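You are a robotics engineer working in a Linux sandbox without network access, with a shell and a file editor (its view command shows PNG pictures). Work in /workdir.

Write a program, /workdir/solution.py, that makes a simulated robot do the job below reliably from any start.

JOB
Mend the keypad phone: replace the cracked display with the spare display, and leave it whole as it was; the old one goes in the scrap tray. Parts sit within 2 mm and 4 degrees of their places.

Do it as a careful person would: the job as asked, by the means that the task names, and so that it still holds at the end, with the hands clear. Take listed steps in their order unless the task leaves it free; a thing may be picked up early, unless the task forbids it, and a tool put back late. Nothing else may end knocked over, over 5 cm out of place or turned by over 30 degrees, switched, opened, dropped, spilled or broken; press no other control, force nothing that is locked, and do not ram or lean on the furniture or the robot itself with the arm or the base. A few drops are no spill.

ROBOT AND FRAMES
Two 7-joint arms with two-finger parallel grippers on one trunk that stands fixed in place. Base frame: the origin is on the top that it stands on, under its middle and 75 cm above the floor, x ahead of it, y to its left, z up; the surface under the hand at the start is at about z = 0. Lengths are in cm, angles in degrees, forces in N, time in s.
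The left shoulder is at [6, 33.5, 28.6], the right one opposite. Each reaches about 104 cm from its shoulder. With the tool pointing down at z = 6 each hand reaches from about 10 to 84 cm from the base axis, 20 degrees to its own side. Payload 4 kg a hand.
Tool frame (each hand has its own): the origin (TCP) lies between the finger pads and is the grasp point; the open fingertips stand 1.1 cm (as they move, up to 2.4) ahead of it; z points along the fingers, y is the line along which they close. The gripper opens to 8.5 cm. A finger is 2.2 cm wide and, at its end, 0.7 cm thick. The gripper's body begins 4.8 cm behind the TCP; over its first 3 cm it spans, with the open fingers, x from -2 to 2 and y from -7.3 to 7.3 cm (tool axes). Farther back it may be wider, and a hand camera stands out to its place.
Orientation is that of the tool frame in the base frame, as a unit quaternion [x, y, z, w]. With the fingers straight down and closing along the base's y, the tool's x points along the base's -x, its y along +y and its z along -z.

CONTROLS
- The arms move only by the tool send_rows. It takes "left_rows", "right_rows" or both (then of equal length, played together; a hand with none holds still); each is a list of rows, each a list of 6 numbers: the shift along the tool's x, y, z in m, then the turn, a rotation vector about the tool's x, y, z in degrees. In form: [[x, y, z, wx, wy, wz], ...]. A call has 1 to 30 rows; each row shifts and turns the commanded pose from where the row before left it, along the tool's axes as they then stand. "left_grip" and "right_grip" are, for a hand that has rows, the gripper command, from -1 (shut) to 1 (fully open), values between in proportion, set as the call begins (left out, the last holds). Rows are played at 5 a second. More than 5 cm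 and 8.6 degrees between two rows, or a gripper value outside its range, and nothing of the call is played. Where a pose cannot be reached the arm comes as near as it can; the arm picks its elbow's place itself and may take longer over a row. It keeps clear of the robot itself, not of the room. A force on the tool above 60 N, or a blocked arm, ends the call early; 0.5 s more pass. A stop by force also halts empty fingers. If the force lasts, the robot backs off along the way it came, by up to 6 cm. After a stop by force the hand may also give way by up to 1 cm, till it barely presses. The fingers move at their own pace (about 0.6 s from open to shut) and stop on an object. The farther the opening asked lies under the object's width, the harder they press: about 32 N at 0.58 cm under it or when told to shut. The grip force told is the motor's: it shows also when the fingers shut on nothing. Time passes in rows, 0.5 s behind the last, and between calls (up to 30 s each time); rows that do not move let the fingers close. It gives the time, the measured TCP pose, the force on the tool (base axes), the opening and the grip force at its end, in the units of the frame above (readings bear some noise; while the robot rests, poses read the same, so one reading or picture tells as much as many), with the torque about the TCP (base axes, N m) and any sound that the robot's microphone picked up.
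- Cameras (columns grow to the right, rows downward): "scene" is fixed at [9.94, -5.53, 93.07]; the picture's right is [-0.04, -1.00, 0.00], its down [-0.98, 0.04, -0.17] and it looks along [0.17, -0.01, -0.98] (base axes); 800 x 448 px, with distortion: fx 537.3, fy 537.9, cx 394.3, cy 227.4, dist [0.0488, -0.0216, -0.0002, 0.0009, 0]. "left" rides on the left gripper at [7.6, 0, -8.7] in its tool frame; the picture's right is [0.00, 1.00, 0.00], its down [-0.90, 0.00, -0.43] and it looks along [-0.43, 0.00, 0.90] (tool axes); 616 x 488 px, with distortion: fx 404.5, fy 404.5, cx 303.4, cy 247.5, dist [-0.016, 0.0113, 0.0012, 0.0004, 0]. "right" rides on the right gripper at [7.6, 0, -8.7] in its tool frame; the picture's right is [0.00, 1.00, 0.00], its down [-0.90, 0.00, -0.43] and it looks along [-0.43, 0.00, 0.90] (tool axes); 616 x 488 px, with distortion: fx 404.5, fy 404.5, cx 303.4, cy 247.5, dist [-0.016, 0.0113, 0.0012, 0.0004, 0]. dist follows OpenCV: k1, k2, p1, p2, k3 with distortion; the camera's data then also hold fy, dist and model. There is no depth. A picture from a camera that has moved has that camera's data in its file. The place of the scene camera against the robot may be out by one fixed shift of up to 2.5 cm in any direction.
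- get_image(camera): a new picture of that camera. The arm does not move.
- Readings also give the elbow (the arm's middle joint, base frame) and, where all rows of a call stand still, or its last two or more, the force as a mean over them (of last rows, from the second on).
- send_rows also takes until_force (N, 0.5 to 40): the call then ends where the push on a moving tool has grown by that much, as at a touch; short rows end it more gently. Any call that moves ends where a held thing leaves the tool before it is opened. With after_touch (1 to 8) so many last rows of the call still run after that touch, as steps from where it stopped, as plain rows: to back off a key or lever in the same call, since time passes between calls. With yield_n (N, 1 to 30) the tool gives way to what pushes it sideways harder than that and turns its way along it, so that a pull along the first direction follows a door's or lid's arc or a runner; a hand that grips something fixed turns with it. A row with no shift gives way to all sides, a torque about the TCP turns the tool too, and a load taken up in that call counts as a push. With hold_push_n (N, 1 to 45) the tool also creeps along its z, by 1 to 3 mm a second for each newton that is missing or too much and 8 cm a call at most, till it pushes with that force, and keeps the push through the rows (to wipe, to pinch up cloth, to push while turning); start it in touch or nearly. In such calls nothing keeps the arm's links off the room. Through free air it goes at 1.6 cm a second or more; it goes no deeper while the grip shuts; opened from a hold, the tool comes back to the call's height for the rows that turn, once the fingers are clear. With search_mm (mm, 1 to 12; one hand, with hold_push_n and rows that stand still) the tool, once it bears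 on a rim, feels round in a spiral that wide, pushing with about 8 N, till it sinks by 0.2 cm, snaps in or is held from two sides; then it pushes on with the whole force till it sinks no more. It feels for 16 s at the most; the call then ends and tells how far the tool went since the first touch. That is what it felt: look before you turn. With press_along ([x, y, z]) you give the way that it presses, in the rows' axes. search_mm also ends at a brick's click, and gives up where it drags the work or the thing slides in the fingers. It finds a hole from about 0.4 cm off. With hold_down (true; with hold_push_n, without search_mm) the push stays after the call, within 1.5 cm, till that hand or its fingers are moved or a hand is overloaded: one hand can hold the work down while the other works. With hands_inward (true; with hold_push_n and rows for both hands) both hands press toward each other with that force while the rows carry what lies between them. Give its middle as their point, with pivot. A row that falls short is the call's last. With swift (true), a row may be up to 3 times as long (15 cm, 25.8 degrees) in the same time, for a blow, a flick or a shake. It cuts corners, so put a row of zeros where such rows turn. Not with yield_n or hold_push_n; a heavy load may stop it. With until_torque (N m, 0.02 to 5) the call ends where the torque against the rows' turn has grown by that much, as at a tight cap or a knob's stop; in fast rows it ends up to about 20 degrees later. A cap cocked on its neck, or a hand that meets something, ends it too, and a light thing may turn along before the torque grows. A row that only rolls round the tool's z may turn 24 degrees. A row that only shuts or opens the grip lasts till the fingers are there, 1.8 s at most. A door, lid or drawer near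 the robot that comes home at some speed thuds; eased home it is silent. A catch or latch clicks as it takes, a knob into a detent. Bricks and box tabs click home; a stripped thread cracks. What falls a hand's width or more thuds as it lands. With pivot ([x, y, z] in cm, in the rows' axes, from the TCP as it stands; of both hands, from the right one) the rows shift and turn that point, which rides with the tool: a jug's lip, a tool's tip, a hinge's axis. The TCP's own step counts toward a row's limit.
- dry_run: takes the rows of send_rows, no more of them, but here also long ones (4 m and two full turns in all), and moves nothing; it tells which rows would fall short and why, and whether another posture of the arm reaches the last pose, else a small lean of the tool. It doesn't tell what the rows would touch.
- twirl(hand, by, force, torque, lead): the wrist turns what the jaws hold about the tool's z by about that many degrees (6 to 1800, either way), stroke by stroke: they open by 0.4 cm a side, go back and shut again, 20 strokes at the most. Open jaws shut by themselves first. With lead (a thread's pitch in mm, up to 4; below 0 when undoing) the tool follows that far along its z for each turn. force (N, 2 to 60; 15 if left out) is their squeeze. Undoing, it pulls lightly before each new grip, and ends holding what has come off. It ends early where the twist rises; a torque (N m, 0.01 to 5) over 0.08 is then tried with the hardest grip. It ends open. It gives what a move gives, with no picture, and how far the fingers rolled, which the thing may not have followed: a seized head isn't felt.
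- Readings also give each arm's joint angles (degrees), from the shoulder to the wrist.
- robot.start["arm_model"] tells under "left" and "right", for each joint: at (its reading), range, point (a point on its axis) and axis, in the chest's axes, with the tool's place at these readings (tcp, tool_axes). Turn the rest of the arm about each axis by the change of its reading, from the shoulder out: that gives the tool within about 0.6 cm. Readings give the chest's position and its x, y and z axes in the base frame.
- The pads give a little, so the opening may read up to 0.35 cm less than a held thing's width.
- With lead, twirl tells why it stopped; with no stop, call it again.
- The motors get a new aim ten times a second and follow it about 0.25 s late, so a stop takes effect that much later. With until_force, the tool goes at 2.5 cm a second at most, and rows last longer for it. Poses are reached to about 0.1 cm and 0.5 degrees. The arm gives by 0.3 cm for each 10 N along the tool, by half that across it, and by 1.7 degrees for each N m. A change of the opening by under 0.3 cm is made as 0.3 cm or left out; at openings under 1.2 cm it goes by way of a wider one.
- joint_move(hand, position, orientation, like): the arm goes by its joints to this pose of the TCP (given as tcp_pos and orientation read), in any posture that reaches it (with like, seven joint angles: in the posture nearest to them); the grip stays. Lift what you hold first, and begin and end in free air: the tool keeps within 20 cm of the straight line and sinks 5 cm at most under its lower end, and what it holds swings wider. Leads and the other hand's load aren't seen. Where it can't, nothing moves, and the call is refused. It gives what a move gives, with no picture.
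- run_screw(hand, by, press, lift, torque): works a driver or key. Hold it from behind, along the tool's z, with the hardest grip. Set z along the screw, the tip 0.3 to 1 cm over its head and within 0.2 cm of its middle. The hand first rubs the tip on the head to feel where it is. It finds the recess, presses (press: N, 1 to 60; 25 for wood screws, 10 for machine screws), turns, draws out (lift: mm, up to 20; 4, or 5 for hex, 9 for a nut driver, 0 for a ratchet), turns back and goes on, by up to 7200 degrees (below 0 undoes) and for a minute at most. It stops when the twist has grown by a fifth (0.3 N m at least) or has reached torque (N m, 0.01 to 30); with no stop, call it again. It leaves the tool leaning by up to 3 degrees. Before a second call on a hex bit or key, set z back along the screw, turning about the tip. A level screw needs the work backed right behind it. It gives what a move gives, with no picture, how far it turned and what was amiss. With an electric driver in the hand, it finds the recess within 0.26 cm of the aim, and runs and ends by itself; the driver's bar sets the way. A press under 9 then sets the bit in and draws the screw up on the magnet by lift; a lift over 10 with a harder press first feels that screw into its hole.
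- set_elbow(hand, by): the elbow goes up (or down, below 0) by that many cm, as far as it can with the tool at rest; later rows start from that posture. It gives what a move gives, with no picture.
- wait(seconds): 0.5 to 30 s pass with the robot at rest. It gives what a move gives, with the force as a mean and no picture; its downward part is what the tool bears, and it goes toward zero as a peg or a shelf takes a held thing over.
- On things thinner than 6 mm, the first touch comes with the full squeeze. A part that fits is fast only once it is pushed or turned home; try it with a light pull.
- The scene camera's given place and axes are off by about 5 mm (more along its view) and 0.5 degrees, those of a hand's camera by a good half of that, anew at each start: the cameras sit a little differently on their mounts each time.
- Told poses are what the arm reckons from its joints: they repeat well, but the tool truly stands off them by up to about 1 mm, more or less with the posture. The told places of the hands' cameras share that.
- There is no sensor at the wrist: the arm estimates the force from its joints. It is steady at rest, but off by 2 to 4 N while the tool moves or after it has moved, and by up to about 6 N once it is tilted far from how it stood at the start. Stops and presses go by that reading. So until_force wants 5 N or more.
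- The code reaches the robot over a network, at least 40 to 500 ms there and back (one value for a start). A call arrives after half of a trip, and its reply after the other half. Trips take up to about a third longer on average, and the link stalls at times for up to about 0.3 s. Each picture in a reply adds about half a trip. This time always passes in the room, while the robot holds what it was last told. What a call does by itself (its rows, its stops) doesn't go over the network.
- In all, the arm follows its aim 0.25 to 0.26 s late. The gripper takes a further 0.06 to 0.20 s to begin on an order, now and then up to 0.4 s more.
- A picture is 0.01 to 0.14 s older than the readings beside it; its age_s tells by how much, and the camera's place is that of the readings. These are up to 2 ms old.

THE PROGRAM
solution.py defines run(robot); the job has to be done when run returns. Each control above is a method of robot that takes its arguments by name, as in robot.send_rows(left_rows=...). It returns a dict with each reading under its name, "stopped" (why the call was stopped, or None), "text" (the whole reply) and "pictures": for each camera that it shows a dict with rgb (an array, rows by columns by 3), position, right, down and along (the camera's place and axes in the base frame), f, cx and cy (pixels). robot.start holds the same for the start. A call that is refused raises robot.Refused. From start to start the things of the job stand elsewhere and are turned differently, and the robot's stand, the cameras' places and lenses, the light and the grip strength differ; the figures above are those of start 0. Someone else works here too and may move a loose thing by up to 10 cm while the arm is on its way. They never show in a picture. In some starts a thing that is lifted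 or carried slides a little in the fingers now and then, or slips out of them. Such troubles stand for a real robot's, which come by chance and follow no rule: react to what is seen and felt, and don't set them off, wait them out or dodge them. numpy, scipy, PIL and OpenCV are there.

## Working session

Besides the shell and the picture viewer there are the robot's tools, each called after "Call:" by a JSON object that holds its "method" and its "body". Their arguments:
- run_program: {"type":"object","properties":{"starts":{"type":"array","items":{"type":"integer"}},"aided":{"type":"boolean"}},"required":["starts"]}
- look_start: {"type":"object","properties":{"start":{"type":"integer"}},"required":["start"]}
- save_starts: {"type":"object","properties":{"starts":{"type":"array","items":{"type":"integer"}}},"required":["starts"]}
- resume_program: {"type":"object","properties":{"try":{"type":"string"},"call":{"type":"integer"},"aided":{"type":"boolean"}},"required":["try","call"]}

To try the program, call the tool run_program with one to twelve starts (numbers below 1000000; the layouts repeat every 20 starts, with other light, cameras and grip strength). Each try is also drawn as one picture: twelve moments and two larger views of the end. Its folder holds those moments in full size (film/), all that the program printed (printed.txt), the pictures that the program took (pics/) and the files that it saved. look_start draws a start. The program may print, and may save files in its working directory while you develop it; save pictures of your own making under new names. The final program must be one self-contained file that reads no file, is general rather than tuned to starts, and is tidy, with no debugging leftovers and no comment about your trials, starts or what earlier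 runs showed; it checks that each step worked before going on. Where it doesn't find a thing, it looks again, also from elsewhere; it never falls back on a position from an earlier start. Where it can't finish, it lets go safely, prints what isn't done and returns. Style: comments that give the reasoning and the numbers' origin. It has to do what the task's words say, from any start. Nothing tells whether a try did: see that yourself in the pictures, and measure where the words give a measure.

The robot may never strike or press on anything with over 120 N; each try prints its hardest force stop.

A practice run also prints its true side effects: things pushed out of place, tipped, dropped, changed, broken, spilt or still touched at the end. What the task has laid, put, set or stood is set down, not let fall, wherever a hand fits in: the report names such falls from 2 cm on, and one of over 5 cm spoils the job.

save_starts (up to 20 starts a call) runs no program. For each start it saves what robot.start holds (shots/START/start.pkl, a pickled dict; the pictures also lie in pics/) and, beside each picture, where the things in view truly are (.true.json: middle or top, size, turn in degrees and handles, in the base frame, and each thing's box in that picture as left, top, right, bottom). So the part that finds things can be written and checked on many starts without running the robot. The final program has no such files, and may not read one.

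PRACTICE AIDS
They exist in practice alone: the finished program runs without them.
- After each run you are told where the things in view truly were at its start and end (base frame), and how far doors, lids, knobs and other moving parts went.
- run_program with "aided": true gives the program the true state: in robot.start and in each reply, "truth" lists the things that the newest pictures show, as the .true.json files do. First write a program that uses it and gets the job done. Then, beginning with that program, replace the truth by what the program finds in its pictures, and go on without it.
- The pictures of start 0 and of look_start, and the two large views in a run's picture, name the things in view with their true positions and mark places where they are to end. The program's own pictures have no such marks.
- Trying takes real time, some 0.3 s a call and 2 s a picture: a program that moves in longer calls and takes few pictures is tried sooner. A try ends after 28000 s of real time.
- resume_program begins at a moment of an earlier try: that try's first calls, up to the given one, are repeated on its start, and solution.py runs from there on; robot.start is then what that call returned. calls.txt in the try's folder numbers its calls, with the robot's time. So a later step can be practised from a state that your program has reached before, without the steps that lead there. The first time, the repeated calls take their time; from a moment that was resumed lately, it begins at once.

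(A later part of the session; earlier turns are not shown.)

View /tmp/m2.png

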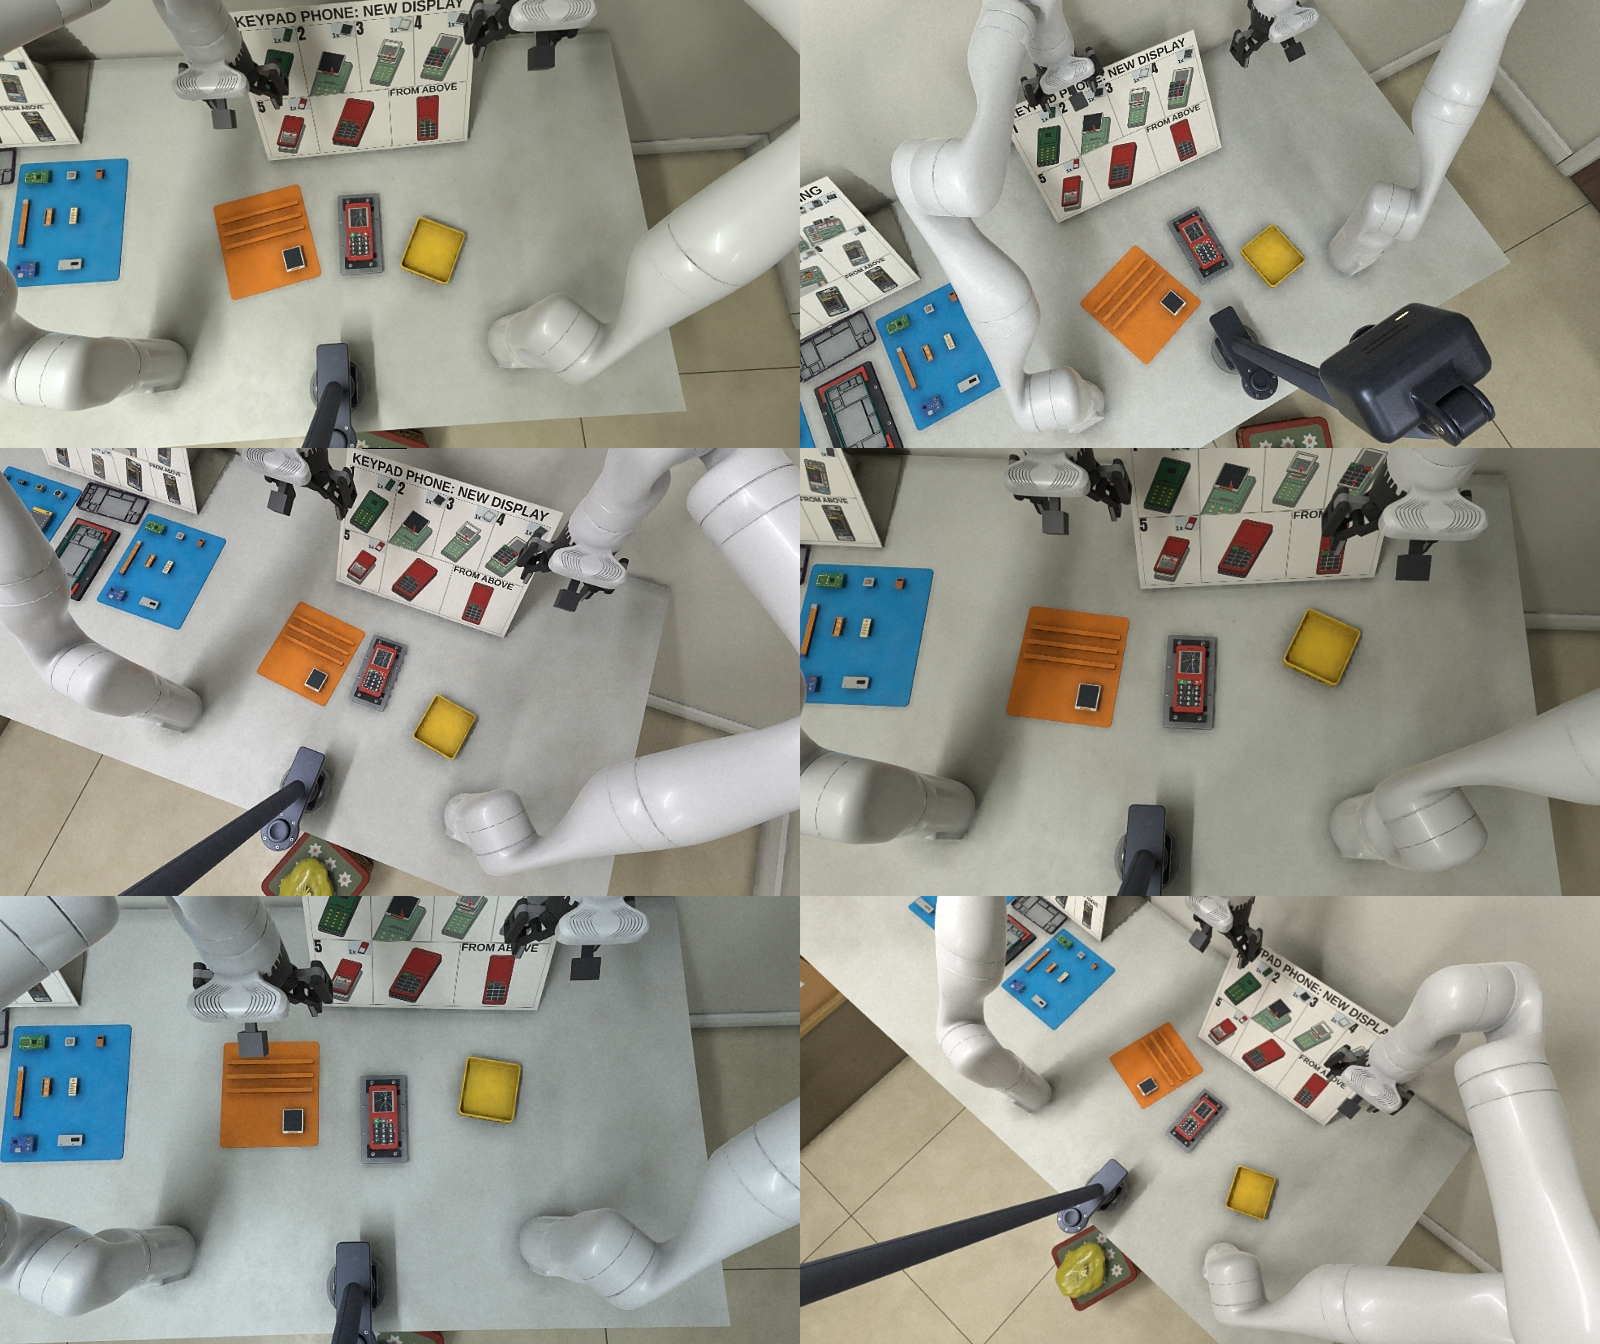

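```bash
mkdir -p /workdir/dev; cd /workdir; cat > dev/lib0.py <<'EOF'
import numpy as np, cv2, pickle
from scipy.spatial.transform import Rotation as Rot
def down(yaw=0.0, pitch=0.0):
    R0=np.array([[-1,0,0],[0,1,0],[0,0,-1.]])
    return Rot.from_euler('z',yaw,degrees=True).as_matrix()@Rot.from_euler('y',-pitch,degrees=True).as_matrix()@R0
class Arm:
    def __init__(s,robot,hand):
        s.r=robot; s.h=hand; s.take(robot.start); s.sync()
    def take(s,o):
        s.o=o; s.p=np.array(o[s.h+'_tcp_pos'],float); s.R=Rot.from_quat(o[s.h+'_orientation']).as_matrix()
        s.f=np.array(o[s.h+'_ft_force']); s.w=o[s.h+'_grip_width']
    def sync(s): s.cp=s.p.copy(); s.cR=s.R.copy()
    def rows(s,p,R,step=4.0,turn=8.0):
        d=np.asarray(p,float)-s.cp; rv=Rot.from_matrix(s.cR.T@R).as_rotvec()
        n=max(1,int(np.ceil(np.linalg.norm(d)/step)),int(np.ceil(np.degrees(np.linalg.norm(rv))/turn)))
        out=[];Rc=s.cR.copy()
        for i in range(n):
            out.append([float(x) for x in list(Rc.T@d/n/100)+list(np.degrees(rv)/n)])
            Rc=Rc@Rot.from_rotvec(rv/n).as_matrix()
        return out
    def go(s,p,R=None,grip=None,step=4.0,still=0,say=True,**kw):
        R=s.cR if R is None else R
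        rows=s.rows(p,R,step)+[[0]*6]*still
        for i in range(0,len(rows),30):
            a={s.h+'_rows':rows[i:i+30]}
            if grip is not None: a[s.h+'_grip']=float(grip)
            s.take(s.r.send_rows(**a,**kw))
            if s.o['stopped']: break
        s.cp=np.array(p,float); s.cR=R
        if say: print(s.h,'go',np.round(p,2),'at',s.p,'rot err',np.round(np.degrees(Rot.from_matrix(s.R@R.T).as_rotvec()),2),'f',s.f,'w',s.w,s.o[s.h+'_finger_force'],'stop',s.o['stopped'],'t',s.o['t'], list(s.o.get('pictures',{})))
        if s.o['stopped']: print(s.o['text']); s.sync()
        return s.o
    def pic(s):
        return s.r.get_image(camera=s.h)['pictures'][s.h]
def g(w): return w/8.5*2-1
EOF
cat > dev/e1.py <<'EOF'
def run(robot):
    L=Arm(robot,'left'); R=Arm(robot,'right')
    o=L.go([33,-5,26],down(0,25)); print(o['text']); print(o.keys())
    o=robot.get_image(camera='left'); print(o['text'],o.keys())
    L.go([36,-13,24],down(0,30)); L.pic()
    L.go([36,5,24],down(0,30)); L.pic()
    L.go([32,-5,14],down(0,0)); L.pic()
    L.go([29,-5,7],down(0,0)); L.pic()
    L.go([29,-5,7],down(0,-25)); L.pic()
    L.go([29,-5,7],down(-90,0)); L.pic()
    L.go([29,-5,7],down(-90,25)); L.pic()
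    L.go([28,12,10],down(0,0)); L.pic()
    L.go([26.5,11.3,5],down(0,0)); L.pic()
    L.go([26.5,11.3,5],down(-90,25)); L.pic()
    L.go([26.5,11.3,20],down(0,0))
EOF
cat dev/lib0.py dev/e1.py > solution.py
```

```text
(no output)
```

Call:
{"method": "run_program", "body": {"starts": [0], "aided": true}}

```text
start 0: the program ran to its end; ended at 33 s after 23 calls; force stops 0; side effects: none; picture: runs/002_start0/film.png
truly, at the start (base frame, cm): spare display middle [26.5, 11.3, 1.3], turned -86.0 degrees; keypad middle [26.2, -5.0, 2.3], turned -90.0 degrees; display bezel middle [31.3, -5.0, 2.2], turned -90.0 degrees; phone cover middle [28.8, -5.0, 2.2], turned -90.0 degrees; cracked display middle [31.5, -5.0, 2.2], turned -90.0 degrees; scrap top [27.6, -21.6, 0.4], turned -90.0 degrees; leaflet middle [57.3, -4.9, 13.3], turned -97.0 degrees; scrap tray middle [27.6, -21.6, 1.1], turned -90.0 degrees; parts mat middle [31.6, 16.2, 0.6], turned -86.0 degrees; keypad phone middle [28.8, -5.0, 1.5], turned -90.0 degrees
truly, at the end (base frame, cm): spare display middle [26.5, 11.3, 1.3], turned -86.0 degrees; keypad middle [26.2, -5.0, 2.3], turned -90.0 degrees; display bezel middle [31.3, -5.0, 2.2], turned -90.0 degrees; phone cover middle [28.8, -5.0, 2.2], turned -90.0 degrees; cracked display middle [31.5, -5.0, 2.2], turned -90.0 degrees; scrap top [27.6, -21.6, 0.4], turned -90.0 degrees; parts mat middle [31.6, 16.2, 0.6], turned -86.0 degrees; keypad phone middle [28.8, -5.0, 1.5], turned -90.0 degrees; scrap tray middle [27.6, -21.6, 1.1], turned -90.0 degrees; leaflet middle [57.3, -4.9, 13.3], turned -97.0 degrees; shield can middle [44.5, 47.2, 1.2], turned -90.0 degrees
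_ft_force: [1.2, -3.0, 0.6]
left_wrist_torque: [0.47, 0.07, 0.07]
left_grip_width: 8.5
left_finger_force: 0.1
left_joint angles: [42.1, 22.1, -38.0, 99.1, 42.9, 64.4, 82.8]
left_elbow: [17.98, 23.08, 67.72]
right_tcp_pos: [44.14, -31.79, 26.11]
right_orientation: [0.001, 1.0, 0.0, 0.0]
right_ft_force: [-0.1, -0.2, 0.0]
right_wrist_torque: [0.04, -0.04, 0.02]
right_grip_width: 8.5
right_finger_force: 0.0
right_joint angles: [-49.6, 43.2, -91.5, 99.2, 43.4, 84.3, 132.2]
right_elbow: [23.41, -55.3, 59.7]
left joints allow a turn about the tool's z of: [110.0, -320.0]
chest position: [-0.01, -0.02, 28.58]
chest axes: [[1.0, 0.0, 0.0], [0.0, 1.0, 0.0], [0.0, 0.0, 1.0]]
dict_keys(['stopped', 'text', 't', 'left_tcp_pos', 'left_orientation', 'left_ft_force', 'left_wrist_torque', 'left_grip_width', 'left_finger_force', 'left_joint angles', 'left_elbow', 'right_tcp_pos', 'right_orientation', 'right_ft_force', 'right_wrist_torque', 'right_grip_width', 'right_finger_force', 'right_joint angles', 'right_elbow', "left joints allow a turn about the tool's z of", 'chest position', 'chest axes', 'truth', 'pictures'])
taken dict_keys(['stopped', 'text', 'taken', 'truth', 'pictures'])
left go [ 36 -13  24] at [ 35.98 -12.99  23.95] rot err [0.16 0.09 0.28] f [-0.1 -1.1 -0.5] w 8.5 0.1 stop None t 4.0 []
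left go [36  5 24] at [36.    5.   23.96] rot err [-0.06 -0.02  0.22] f [ 0.4 -1.2  0.4] w 8.5 0.1 stop None t 6.6 []
left go [32 -5 14] at [32.   -5.04 13.93] rot err [0.   0.   0.23] f [ 0.1 -0.3  0.9] w 8.5 0.1 stop None t 8.9 []
left go [29 -5  7] at [28.99 -5.01  6.93] rot err [ 0.   -0.11  0.23] f [ 0.5 -1.5 -0.4] w 8.5 0.0 stop None t 10.7 []
left go [29 -5  7] at [29.01 -5.02  7.  ] rot err [-0.27  0.07 -0.17] f [-0.5 -0.1  1.8] w 8.5 0.0 stop None t 13.0 []
left go [29 -5  7] at [29.01 -4.99  7.02] rot err [-0.16 -0.16 -0.08] f [-0.5 -1.9 -0.9] w 8.5 0.1 stop None t 16.8 []
left go [29 -5  7] at [29.   -5.01  6.99] rot err [0.25 0.1  0.06] f [-1.7 -2.7  0.8] w 8.5 0.2 stop None t 19.0 []
left go [28 12 10] at [27.96 11.97 10.05] rot err [0.   0.   0.23] f [ 1.5 -2.3  1.1] w 8.5 0.1 stop None t 22.8 []
left go [26.5 11.3  5. ] at [26.44 11.29  4.95] rot err [0.11 0.11 0.11] f [ 0.2 -0.4  1.3] w 8.5 0.0 stop None t 24.8 []
left go [26.5 11.3  5. ] at [26.67 11.16  5.03] rot err [ 7.67  7.6  33.14] f [-1.1 -2.5  1.3] w 8.5 0.1 stop None t 29.3 []
left go [26.5 11.3 20. ] at [29.16  9.84 19.78] rot err [ 7.8   7.8  33.28] f [-1.4 -0.7  2.1] w 8.5 0.2 stop None t 33.1 []
```

```bash
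cd /workdir; ls runs/002_start0 runs/002_start0/pics; cat runs/002_start0/calls.txt | head -30; head -5 runs/002_start0/printed.txt
```

```text
runs/002_start0:
calls.txt
film
film.png
pics
printed.txt
solution.py

runs/002_start0/pics:
000_left.json
000_left.png
000_right.json
000_right.png
000_scene.json
000_scene.png
002_left.json
002_left.png
004_left.json
004_left.png
007_left.json
007_left.png
009_left.json
009_left.png
011_left.json
011_left.png
014_left.json
014_left.png
016_left.json
016_left.png
019_left.json
019_left.png
021_left.json
021_left.png
024_left.json
024_left.png
026_left.json
026_left.png
1 2.0 s send_rows
2 2.4 s get_image
3 4.0 s send_rows
4 4.4 s get_image
5 6.6 s send_rows
6 6.9 s get_image
7 8.9 s send_rows
8 9.2 s get_image
9 10.7 s send_rows
10 11.0 s get_image
11 13.0 s send_rows
12 13.4 s get_image
13 16.8 s send_rows
14 17.1 s get_image
15 19.0 s send_rows
16 19.4 s get_image
17 22.8 s send_rows
18 23.1 s get_image
19 24.8 s send_rows
20 25.1 s get_image
21 29.3 s send_rows
22 29.7 s get_image
23 33.1 s send_rows
left go [33 -5 26] at [33.03 -5.07 25.97] rot err [ 0.09 -0.07  0.14] f [ 1.2 -3.   0.6] w 8.5 0.1 stop None t 2.0 []
t: 2.0
left_tcp_pos: [33.03, -5.07, 25.97]
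left_orientation: [-0.001, 0.976, 0.001, 0.217]
left_ft_force: [1.2, -3.0, 0.6]
```

View /workdir/runs/002_start0/pics/002_left.png

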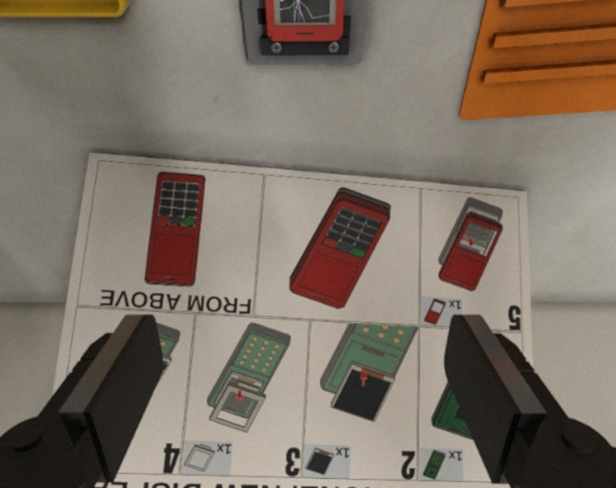

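```bash
cd /workdir; cat > dev/mont.py <<'EOF'
import sys
from PIL import Image, ImageDraw
out=sys.argv[1]; cols=int(sys.argv[2]); sc=float(sys.argv[3]); fs=sys.argv[4:]
ims=[Image.open(f).convert('RGB') for f in fs]
ims=[i.resize((int(i.width*sc),int(i.height*sc)),Image.LANCZOS) for i in ims]
w=max(i.width for i in ims);h=max(i.height for i in ims)
W=Image.new('RGB',(w*cols,h*((len(ims)+cols-1)//cols)))
for k,(i,f) in enumerate(zip(ims,fs)):
    ImageDraw.Draw(i).text((3,3),f[-34:],fill=(255,255,0))
    W.paste(i,((k%cols)*w,(k//cols)*h))
W.save(out)
EOF
P=runs/002_start0/pics; python3 dev/mont.py /tmp/a.png 3 1 $P/{004,007,009,011,014,016,019,021,024}_left.png
```

```text
(no output)
```

View /tmp/a.png

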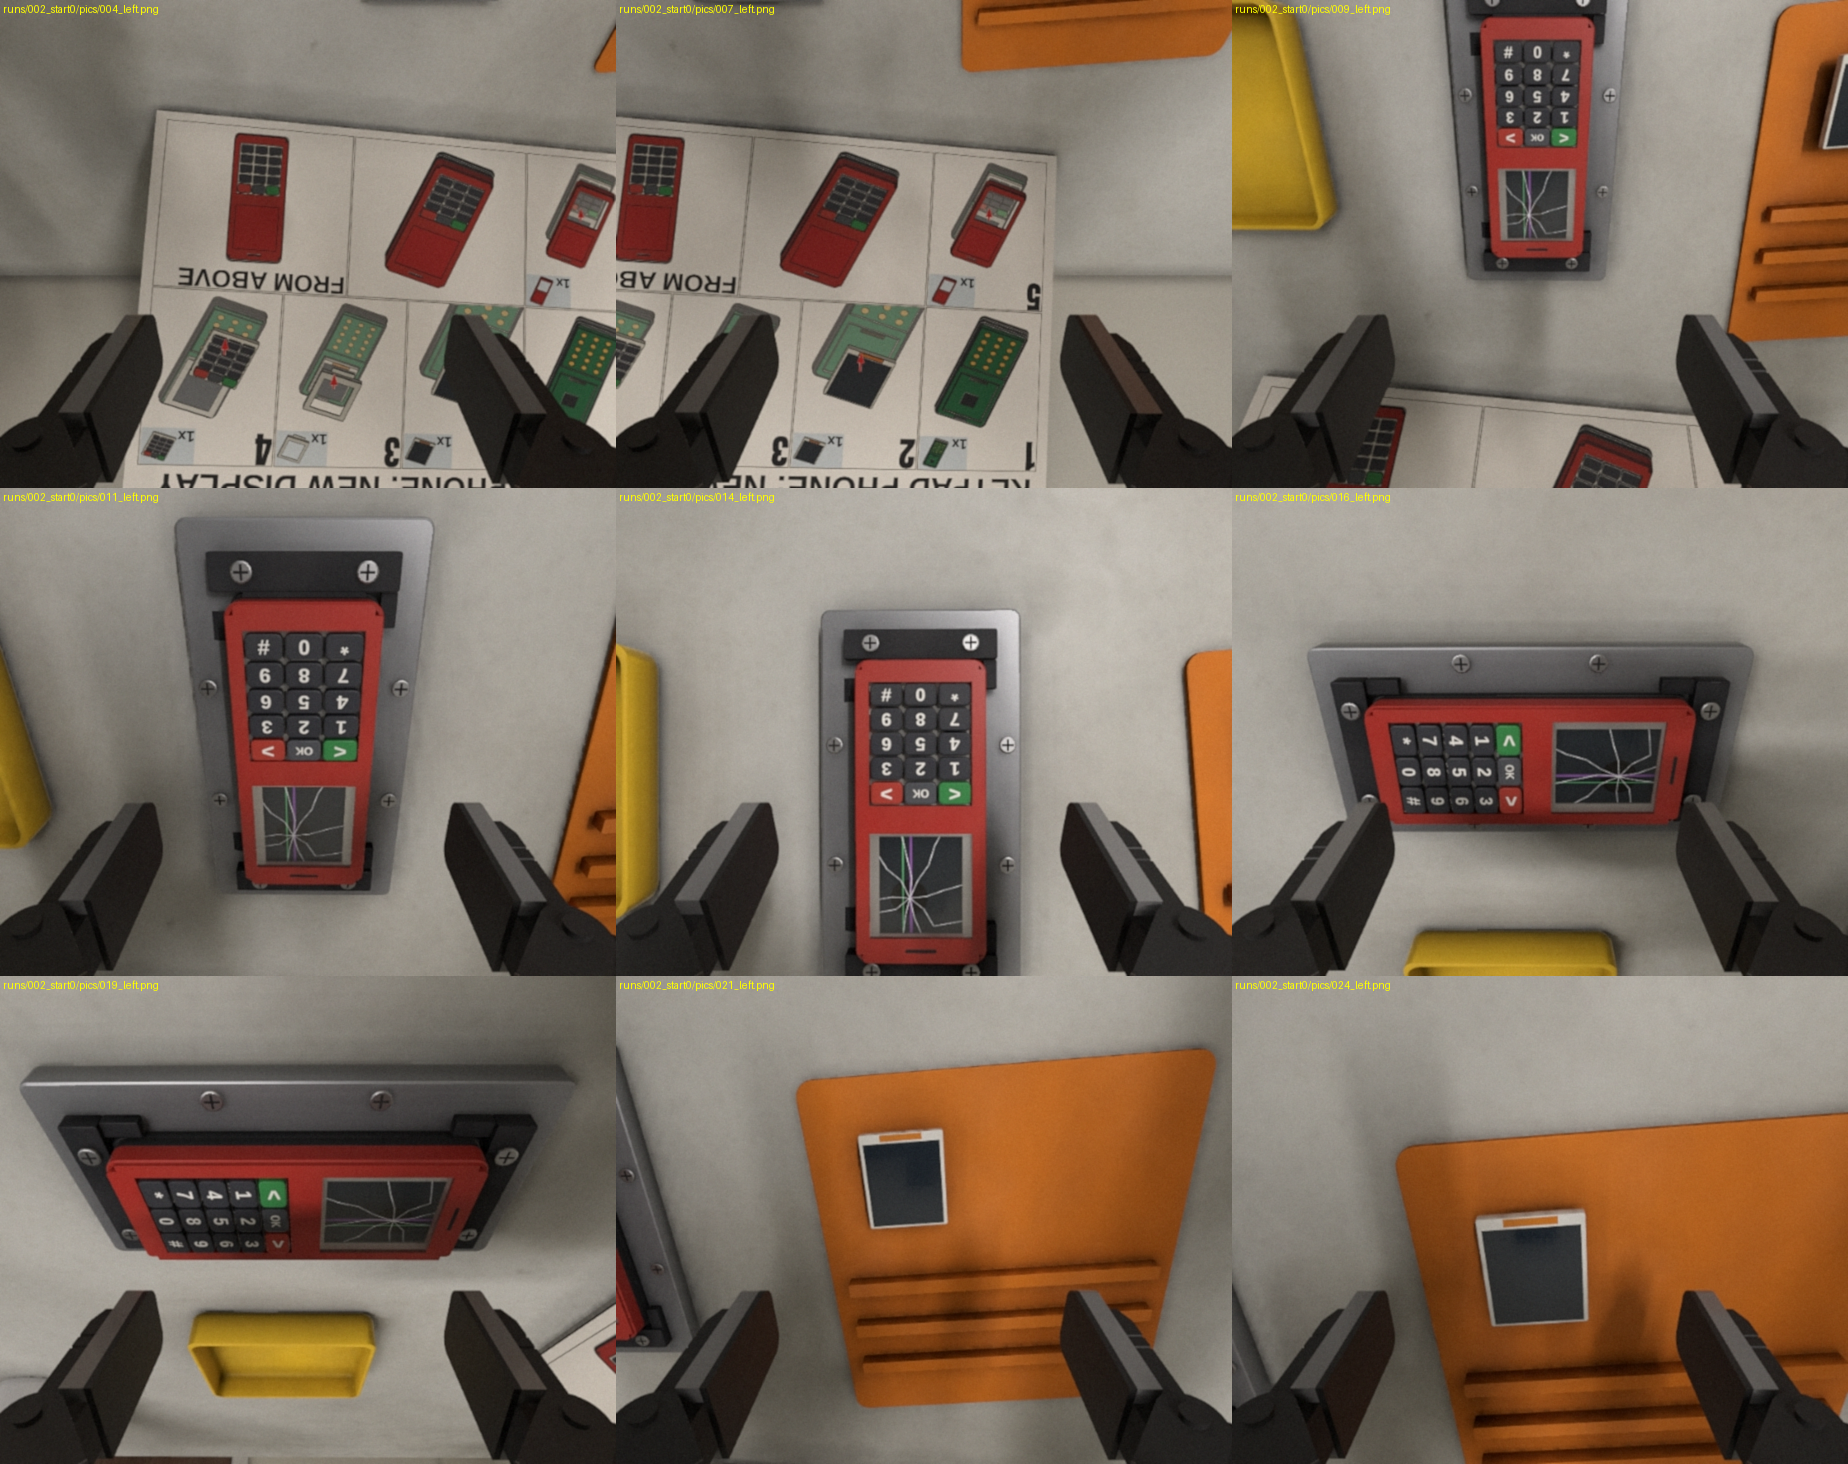

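```bash
cd /workdir; python3 -c "
from PIL import Image
P='runs/002_start0/pics/'
a=Image.open(P+'004_left.png').rotate(180).crop((0,0,500,400)).resize((1500,1200),Image.LANCZOS); a.save('/tmp/a.png')
a=Image.open(P+'019_left.png').crop((0,60,616,320)).resize((1848,780),Image.LANCZOS); 
b=Image.open(P+'026_left.png')
W=Image.new('RGB',(1848,780+488)); W.paste(a,(0,0)); W.paste(b,(0,780));W.save('/tmp/b.png')
"
```

```text
(no output)
```

View /tmp/a.png

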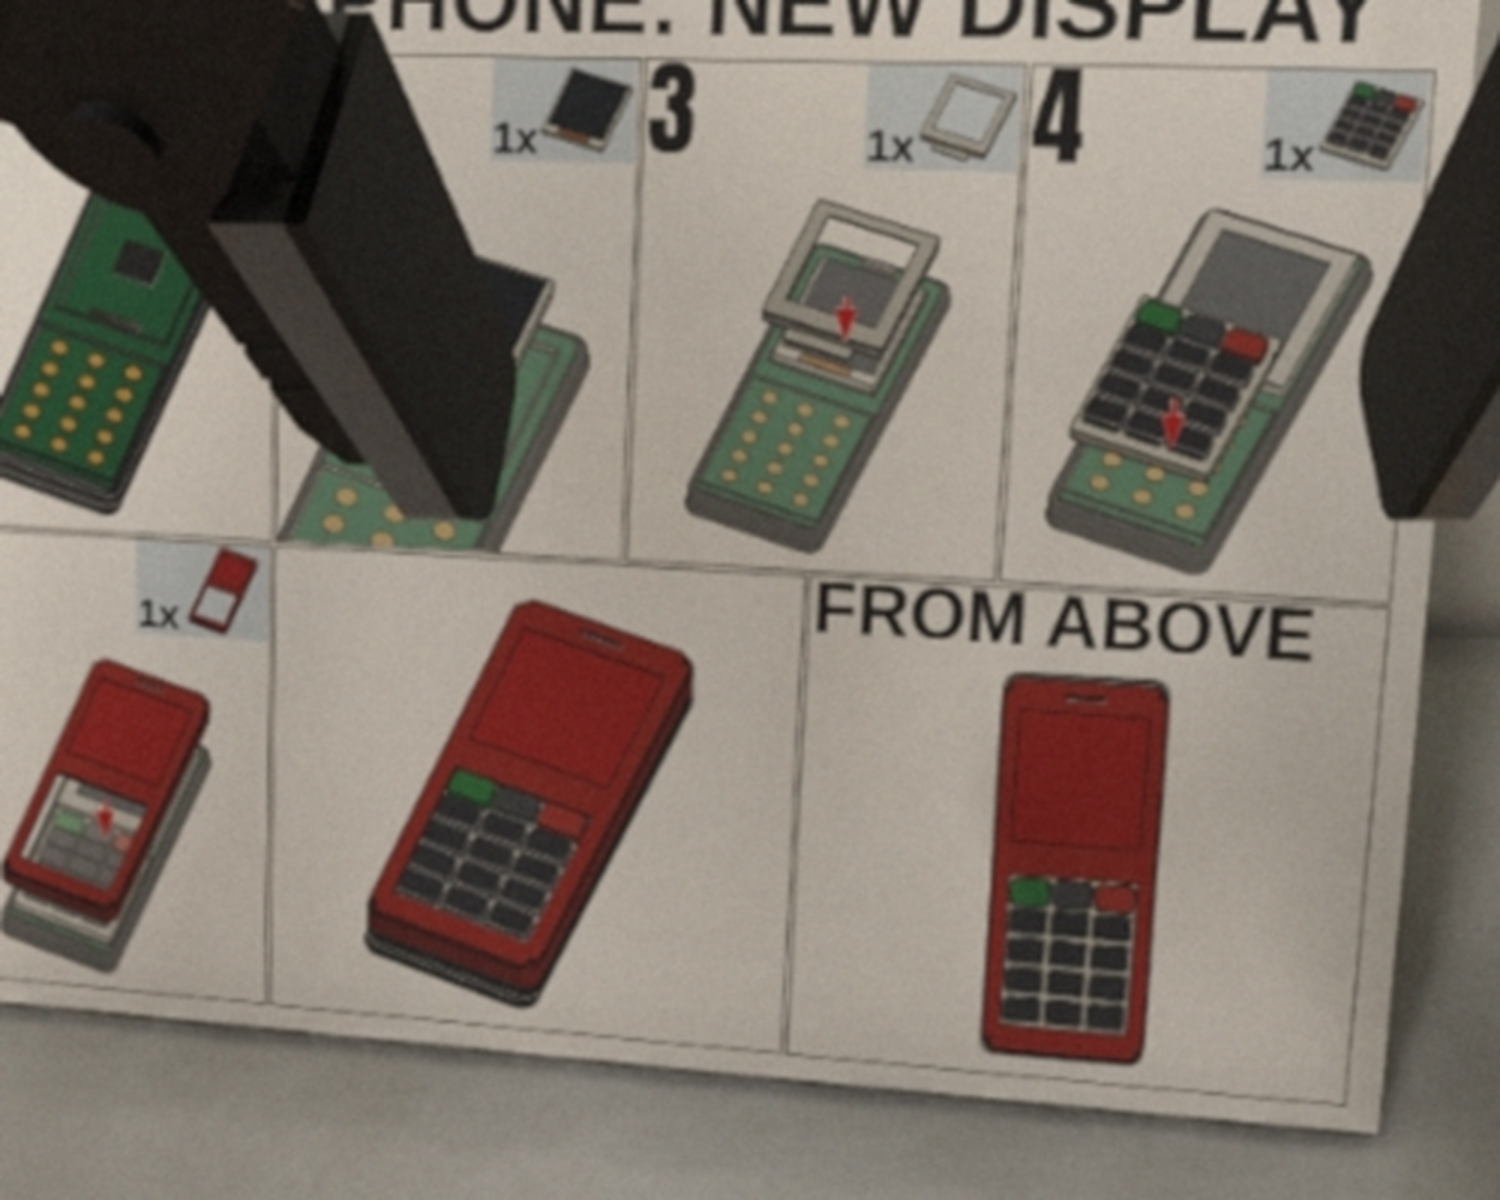

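View /tmp/b.png

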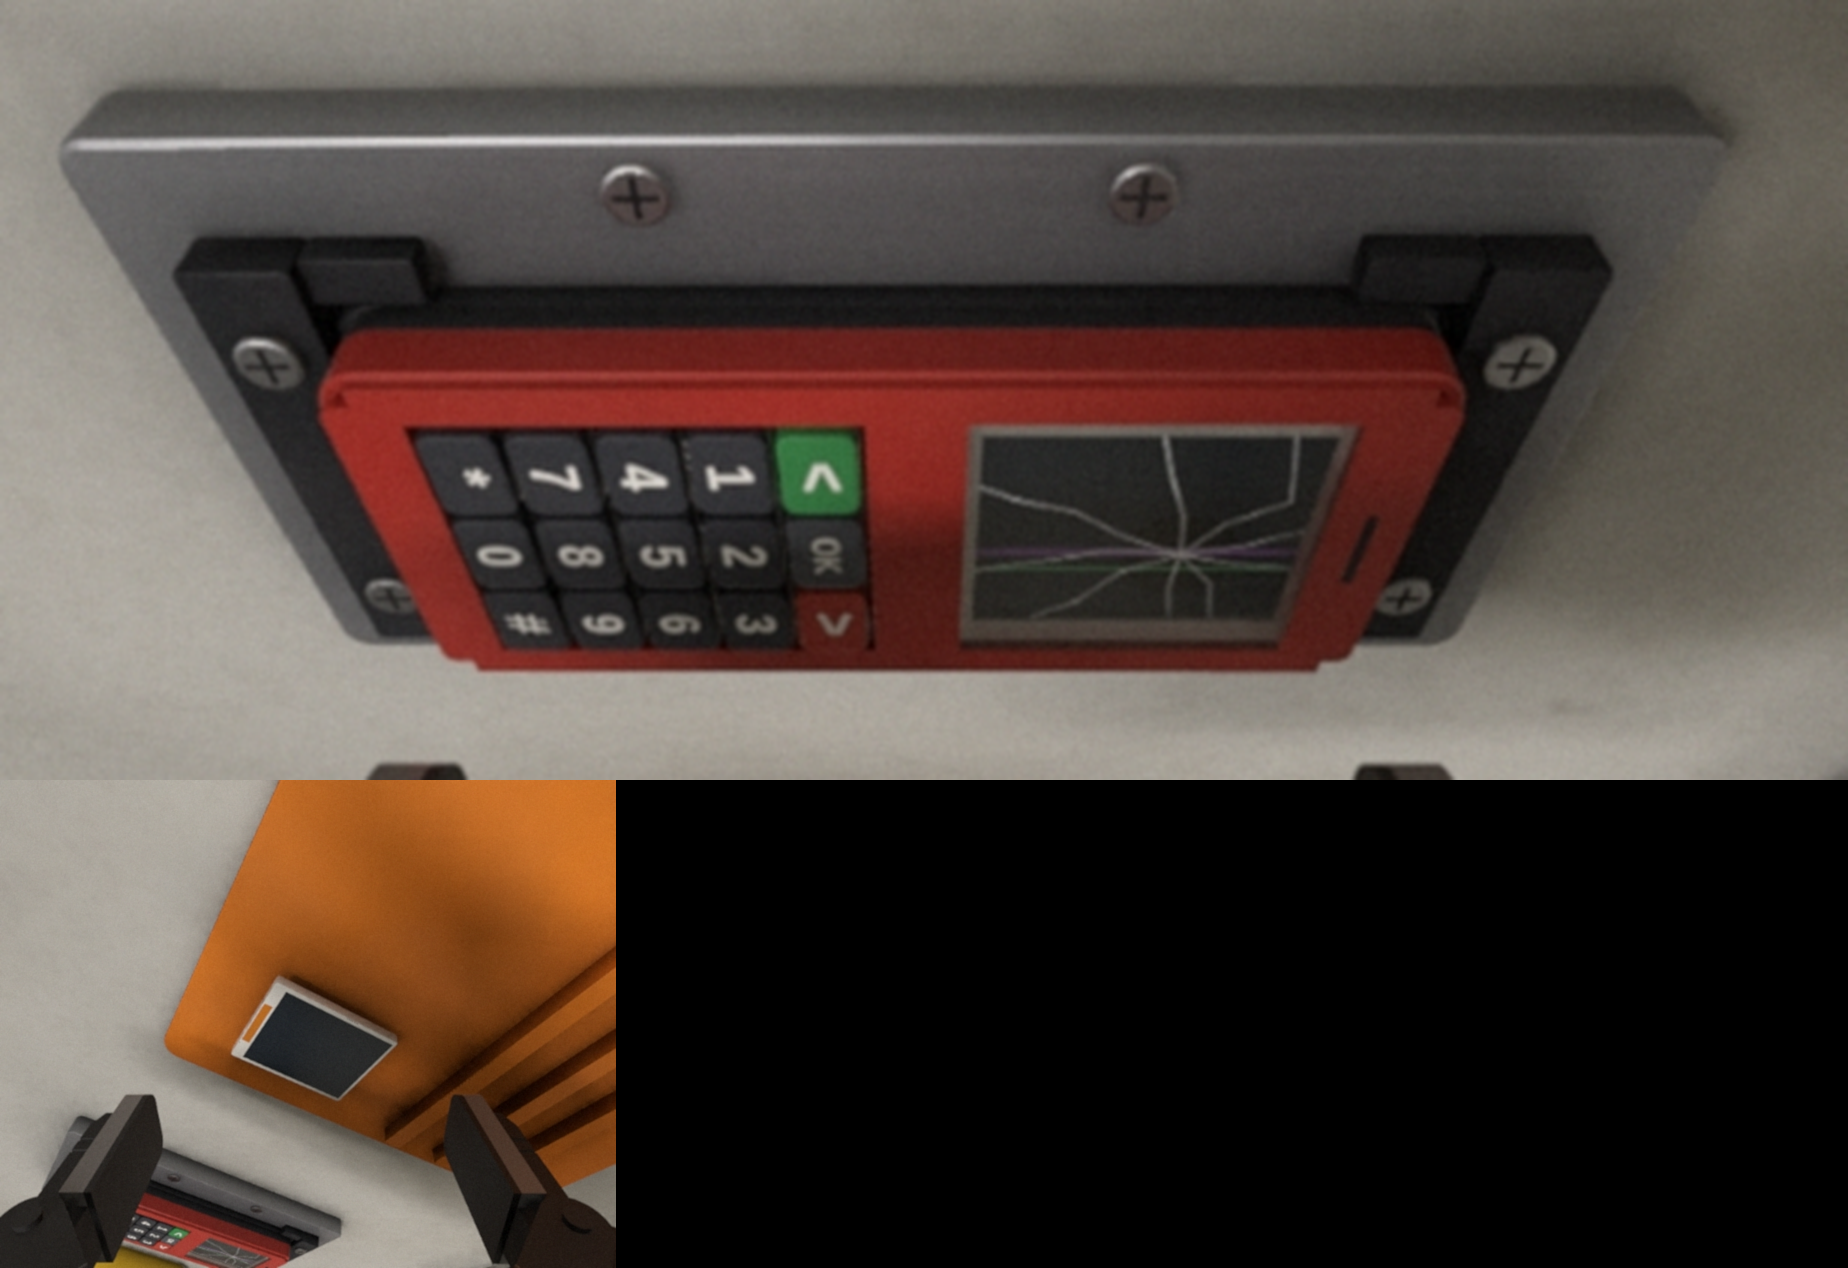

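```bash
cd /workdir; cat > dev/e2.py <<'EOF'
def run(robot):
    L=Arm(robot,'left')
    L.go([33,3,15],down(0,0))
    for w in [8.5,7,6,5,4.2,3.6,2,0]:
        L.go([42,-5,4.0],down(90,0),grip=g(w),still=3)
        L.go([42,-5,0.3],step=0.2,until_force=5)
        o=robot.wait(seconds=0.5); L.take(o); print('   wait',L.p,L.f,L.w)
        L.go([42,-5,4.0]); L.pic()
    L.go([33,-5,10],down(0,0),grip=1)
EOF
sed -i 's/print(s.o\[.text.\]); s.sync()/print("   ",s.o["text"].split("\\n")[0]); s.sync()/' dev/lib0.py
sed -i 's/\[42,-5,/[18,-14,/g; s/down(90,0)/down(0,0)/' dev/e2.py
sed -i 's/\[18,-14,/[40,-17,/g' dev/e2.py; sed -i 's/L.go(\[33,3,15\],down(0,0))/L.go([33,3,15],down(0,0)); L.go([39,-17,10])/; s/\[40,-17,/[39,-17,/g' dev/e2.py
cat dev/lib0.py dev/e2.py > solution.py
```

```text
(no output)
```

Call:
{"method": "run_program", "body": {"starts": [0], "aided": true}}

```text
start 0: the program ran to its end; ended at 73 s after 43 calls; force stops 0; side effects: none; picture: runs/003_start0/film.png
truly, at the start (base frame, cm): spare display middle [26.5, 11.3, 1.3], turned -86.0 degrees; keypad middle [26.2, -5.0, 2.3], turned -90.0 degrees; display bezel middle [31.3, -5.0, 2.2], turned -90.0 degrees; phone cover middle [28.8, -5.0, 2.2], turned -90.0 degrees; cracked display middle [31.5, -5.0, 2.2], turned -90.0 degrees; scrap top [27.6, -21.6, 0.4], turned -90.0 degrees; leaflet middle [57.3, -4.9, 13.3], turned -97.0 degrees; scrap tray middle [27.6, -21.6, 1.1], turned -90.0 degrees; parts mat middle [31.6, 16.2, 0.6], turned -86.0 degrees; keypad phone middle [28.8, -5.0, 1.5], turned -90.0 degrees
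truly, at the end (base frame, cm): spare display middle [26.5, 11.3, 1.3], turned -86.0 degrees; keypad middle [26.2, -5.0, 2.3], turned -90.0 degrees; phone cover middle [28.8, -5.0, 2.2], turned -90.0 degrees; scrap top [27.6, -21.6, 0.4], turned -90.0 degrees; scrap tray middle [27.6, -21.6, 1.1], turned -90.0 degrees; parts mat middle [31.6, 16.2, 0.6], turned -86.0 degrees; leaflet middle [57.3, -4.9, 13.3], turned -97.0 degrees
-0.11  0.   -0.11] f [-0.2 -0.5  0.3] w 4.23 0.2 stop None t 41.9 []
left go [ 39.  -17.    0.3] at [ 39.06 -16.96   2.26] rot err [ 0.    0.   -0.11] f [ 0.  -1.1  2.6] w 4.23 0.1 stop stopped in row 12 (left hand): the force on the tool changed by as much as was asked; the commanded pose now lies on the row's line, as far along as the tool got t 45.2 []
    t: 45.2
   wait [ 39.07 -16.97   2.26] [ 0.2 -1.4  2.2] 4.23
left go [ 39. -17.   4.] at [ 38.94 -16.95   3.96] rot err [-0.11  0.   -0.  ] f [-0.3 -1.8 -0.6] w 4.23 0.1 stop None t 47.7 []
left go [ 39. -17.   4.] at [ 38.96 -16.97   3.95] rot err [-0.11  0.   -0.11] f [-0.3 -1.8 -0.5] w 3.64 0.2 stop None t 49.8 []
left go [ 39.  -17.    0.3] at [ 38.99 -17.     2.32] rot err [ 0.    0.   -0.11] f [ 0.5 -1.9  3.8] w 3.64 0.3 stop stopped in row 11 (left hand): the force on the tool changed by as much as was asked; the commanded pose now lies on the row's line, as far along as the tool got t 52.8 []
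    t: 52.8
   wait [ 39.   -17.01   2.32] [ 0.8 -2.   3.4] 3.64
left go [ 39. -17.   4.] at [ 38.92 -16.92   3.98] rot err [-0.11  0.   -0.  ] f [-0.2 -2.  -0.3] w 3.64 0.1 stop None t 55.2 []
left go [ 39. -17.   4.] at [ 38.93 -17.     4.  ] rot err [-0.11  0.   -0.11] f [-1.5 -1.6  1.5] w 2.03 0.1 stop None t 57.4 []
left go [ 39.  -17.    0.3] at [ 38.96 -17.01   2.45] rot err [-0.11  0.   -0.11] f [-0.1 -1.9  2.5] w 2.03 0.4 stop stopped in row 11 (left hand): the force on the tool changed by as much as was asked; the commanded pose now lies on the row's line, as far along as the tool got t 60.5 []
    t: 60.5
   wait [ 38.96 -17.     2.45] [-0.1 -1.9  2. ] 2.03
left go [ 39. -17.   4.] at [ 39.04 -16.97   3.99] rot err [-0.    0.    0.11] f [ 1.5 -0.7  0.7] w 2.03 0.0 stop None t 63.0 []
left go [ 39. -17.   4.] at [ 39.02 -16.96   4.02] rot err [-0.11  0.    0.34] f [ 2.2 -2.6  1.2] w 0.0 23.1 stop None t 65.1 []
left go [ 39.  -17.    0.3] at [ 39.05 -17.     2.44] rot err [0.   0.   0.34] f [ 0.3 -0.8  2.7] w 0.0 23.6 stop stopped in row 11 (left hand): the force on the tool changed by as much as was asked; the commanded pose now lies on the row's line, as far along as the tool got t 68.2 []
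    t: 68.2
   wait [ 39.06 -17.01   2.44] [ 0.5 -1.1  2. ] 0.0
left go [ 39. -17.   4.] at [ 39.01 -16.9    3.98] rot err [ 0.23 -0.11  0.11] f [-0.5 -3.2  0.4] w 0.0 23.6 stop None t 70.6 []
left go [33 -5 10] at [32.98 -4.93 10.06] rot err [0.11 0.11 0.11] f [ 1.  -1.4 -0.4] w 8.5 0.0 stop None t 73.0 []
```

```bash
cd /workdir; grep wait runs/003_start0/printed.txt; P=runs/003_start0/pics; python3 dev/mont.py /tmp/a.png 4 0.7 $(ls $P/*_left.png | tail -8)
```

```text
   wait [ 39.03 -16.95   1.11] [ 0.7 -1.1  2.2] 8.5
   wait [ 39.08 -17.07   1.66] [ 1.2 -0.4  2.2] 7.03
   wait [ 38.93 -16.96   1.92] [ 0.  -1.6  1.7] 6.05
   wait [ 39.03 -17.07   2.11] [-0.5  1.1  0.2] 5.04
   wait [ 39.07 -16.97   2.26] [ 0.2 -1.4  2.2] 4.23
   wait [ 39.   -17.01   2.32] [ 0.8 -2.   3.4] 3.64
   wait [ 38.96 -17.     2.45] [-0.1 -1.9  2. ] 2.03
   wait [ 39.06 -17.01   2.44] [ 0.5 -1.1  2. ] 0.0
```

View /tmp/a.png

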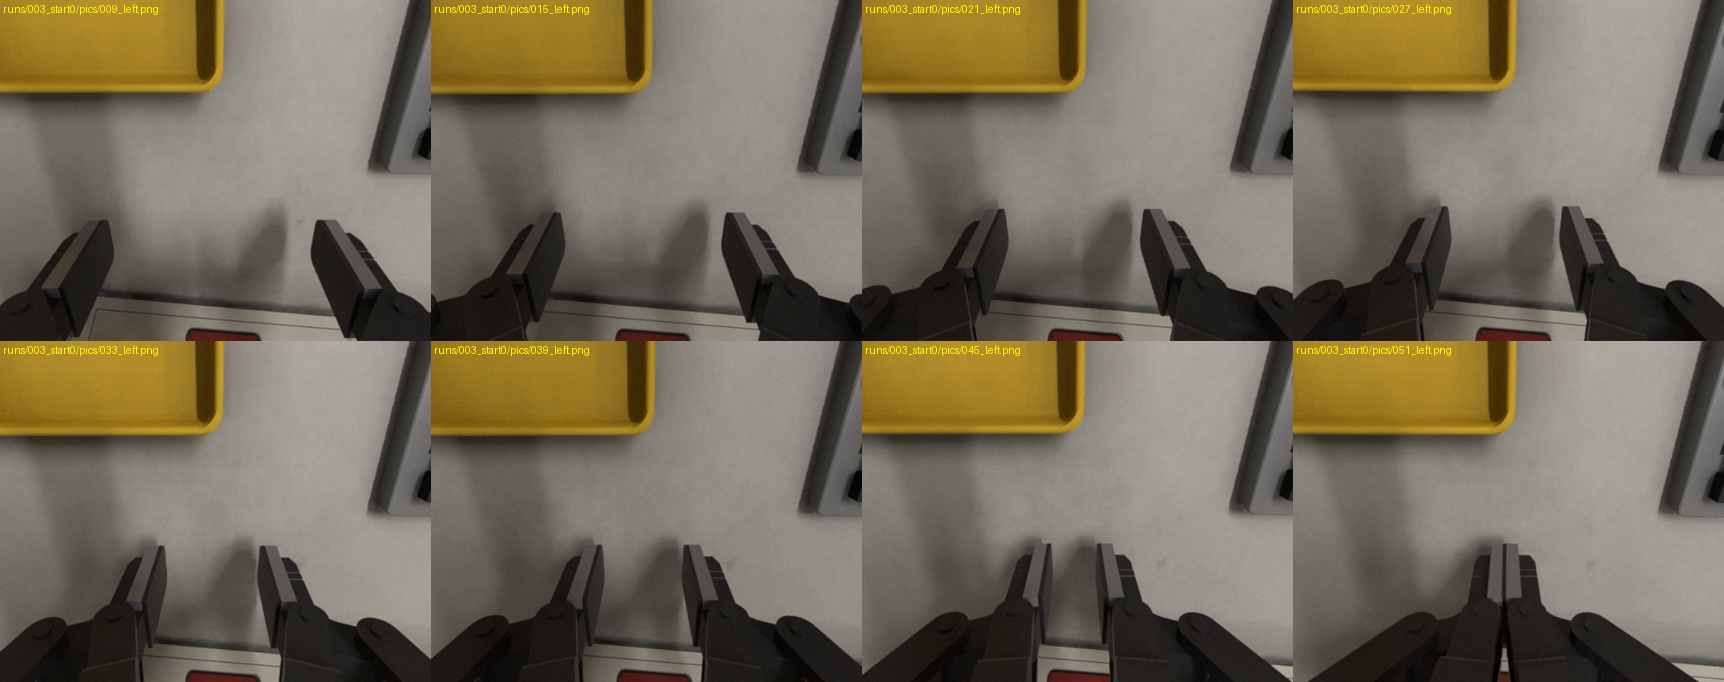

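```bash
cd /workdir; cat >> dev/lib0.py <<'EOF'
def reach(w): return float(np.interp(w,[0,2,3.6,4.2,5,6,7,8.5],[2.44,2.44,2.32,2.25,2.11,1.92,1.66,1.1]))
def truth(o,names=('phone cover','keypad','display bezel','cracked display','spare display','keypad phone')):
    t=o['truth']; t=t['things'] if isinstance(t,dict) else t
    for x in t:
        if x['name'] in names: print('      T',x['name'],x['centre'],x['yaw'],x['tilt'],x['foot_top_z'])
def fine(A,p,R=None,n=2,**kw):
    A.go(p,R,say=False,**kw)
    for i in range(n):
        e=np.array(p)-A.p
        if np.abs(e).max()<0.03: break
        A.go(A.cp+e,say=False)
    print(A.h,'fine',np.round(p,2),A.p,A.f,A.w)
def sound(o):
    for l in o['text'].split('\n'):
        if not l.startswith(('left','right','t:','chest')): print('      >>',l)
EOF
cat > dev/e3.py <<'EOF'
def run(robot):
    L=Arm(robot,'left'); R=Arm(robot,'right')
    R.go([36,-30,20]); R.go([29,-18,7],down(90,40))
    L.go([33,3,15],down(0,0))
    L.go([28.8,-5,8],grip=g(6.2))
    fine(L,[28.8,-5,1.95+reach(5)],step=1)
    L.pic(); R.pic()
    sound(L.go(L.cp,grip=g(4.5),still=3))
    L.pic(); R.pic()
    for i in range(6):
        o=L.go(L.cp+[0,0,0.2],step=0.1); sound(o); truth(o,('phone cover','keypad phone'))
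    L.pic(); R.pic()
    o=L.go(L.cp+[0,0,4],step=1); truth(o)
    L.pic(); R.pic()
EOF
cat dev/lib0.py dev/e3.py > solution.py
```

```text
(no output)
```

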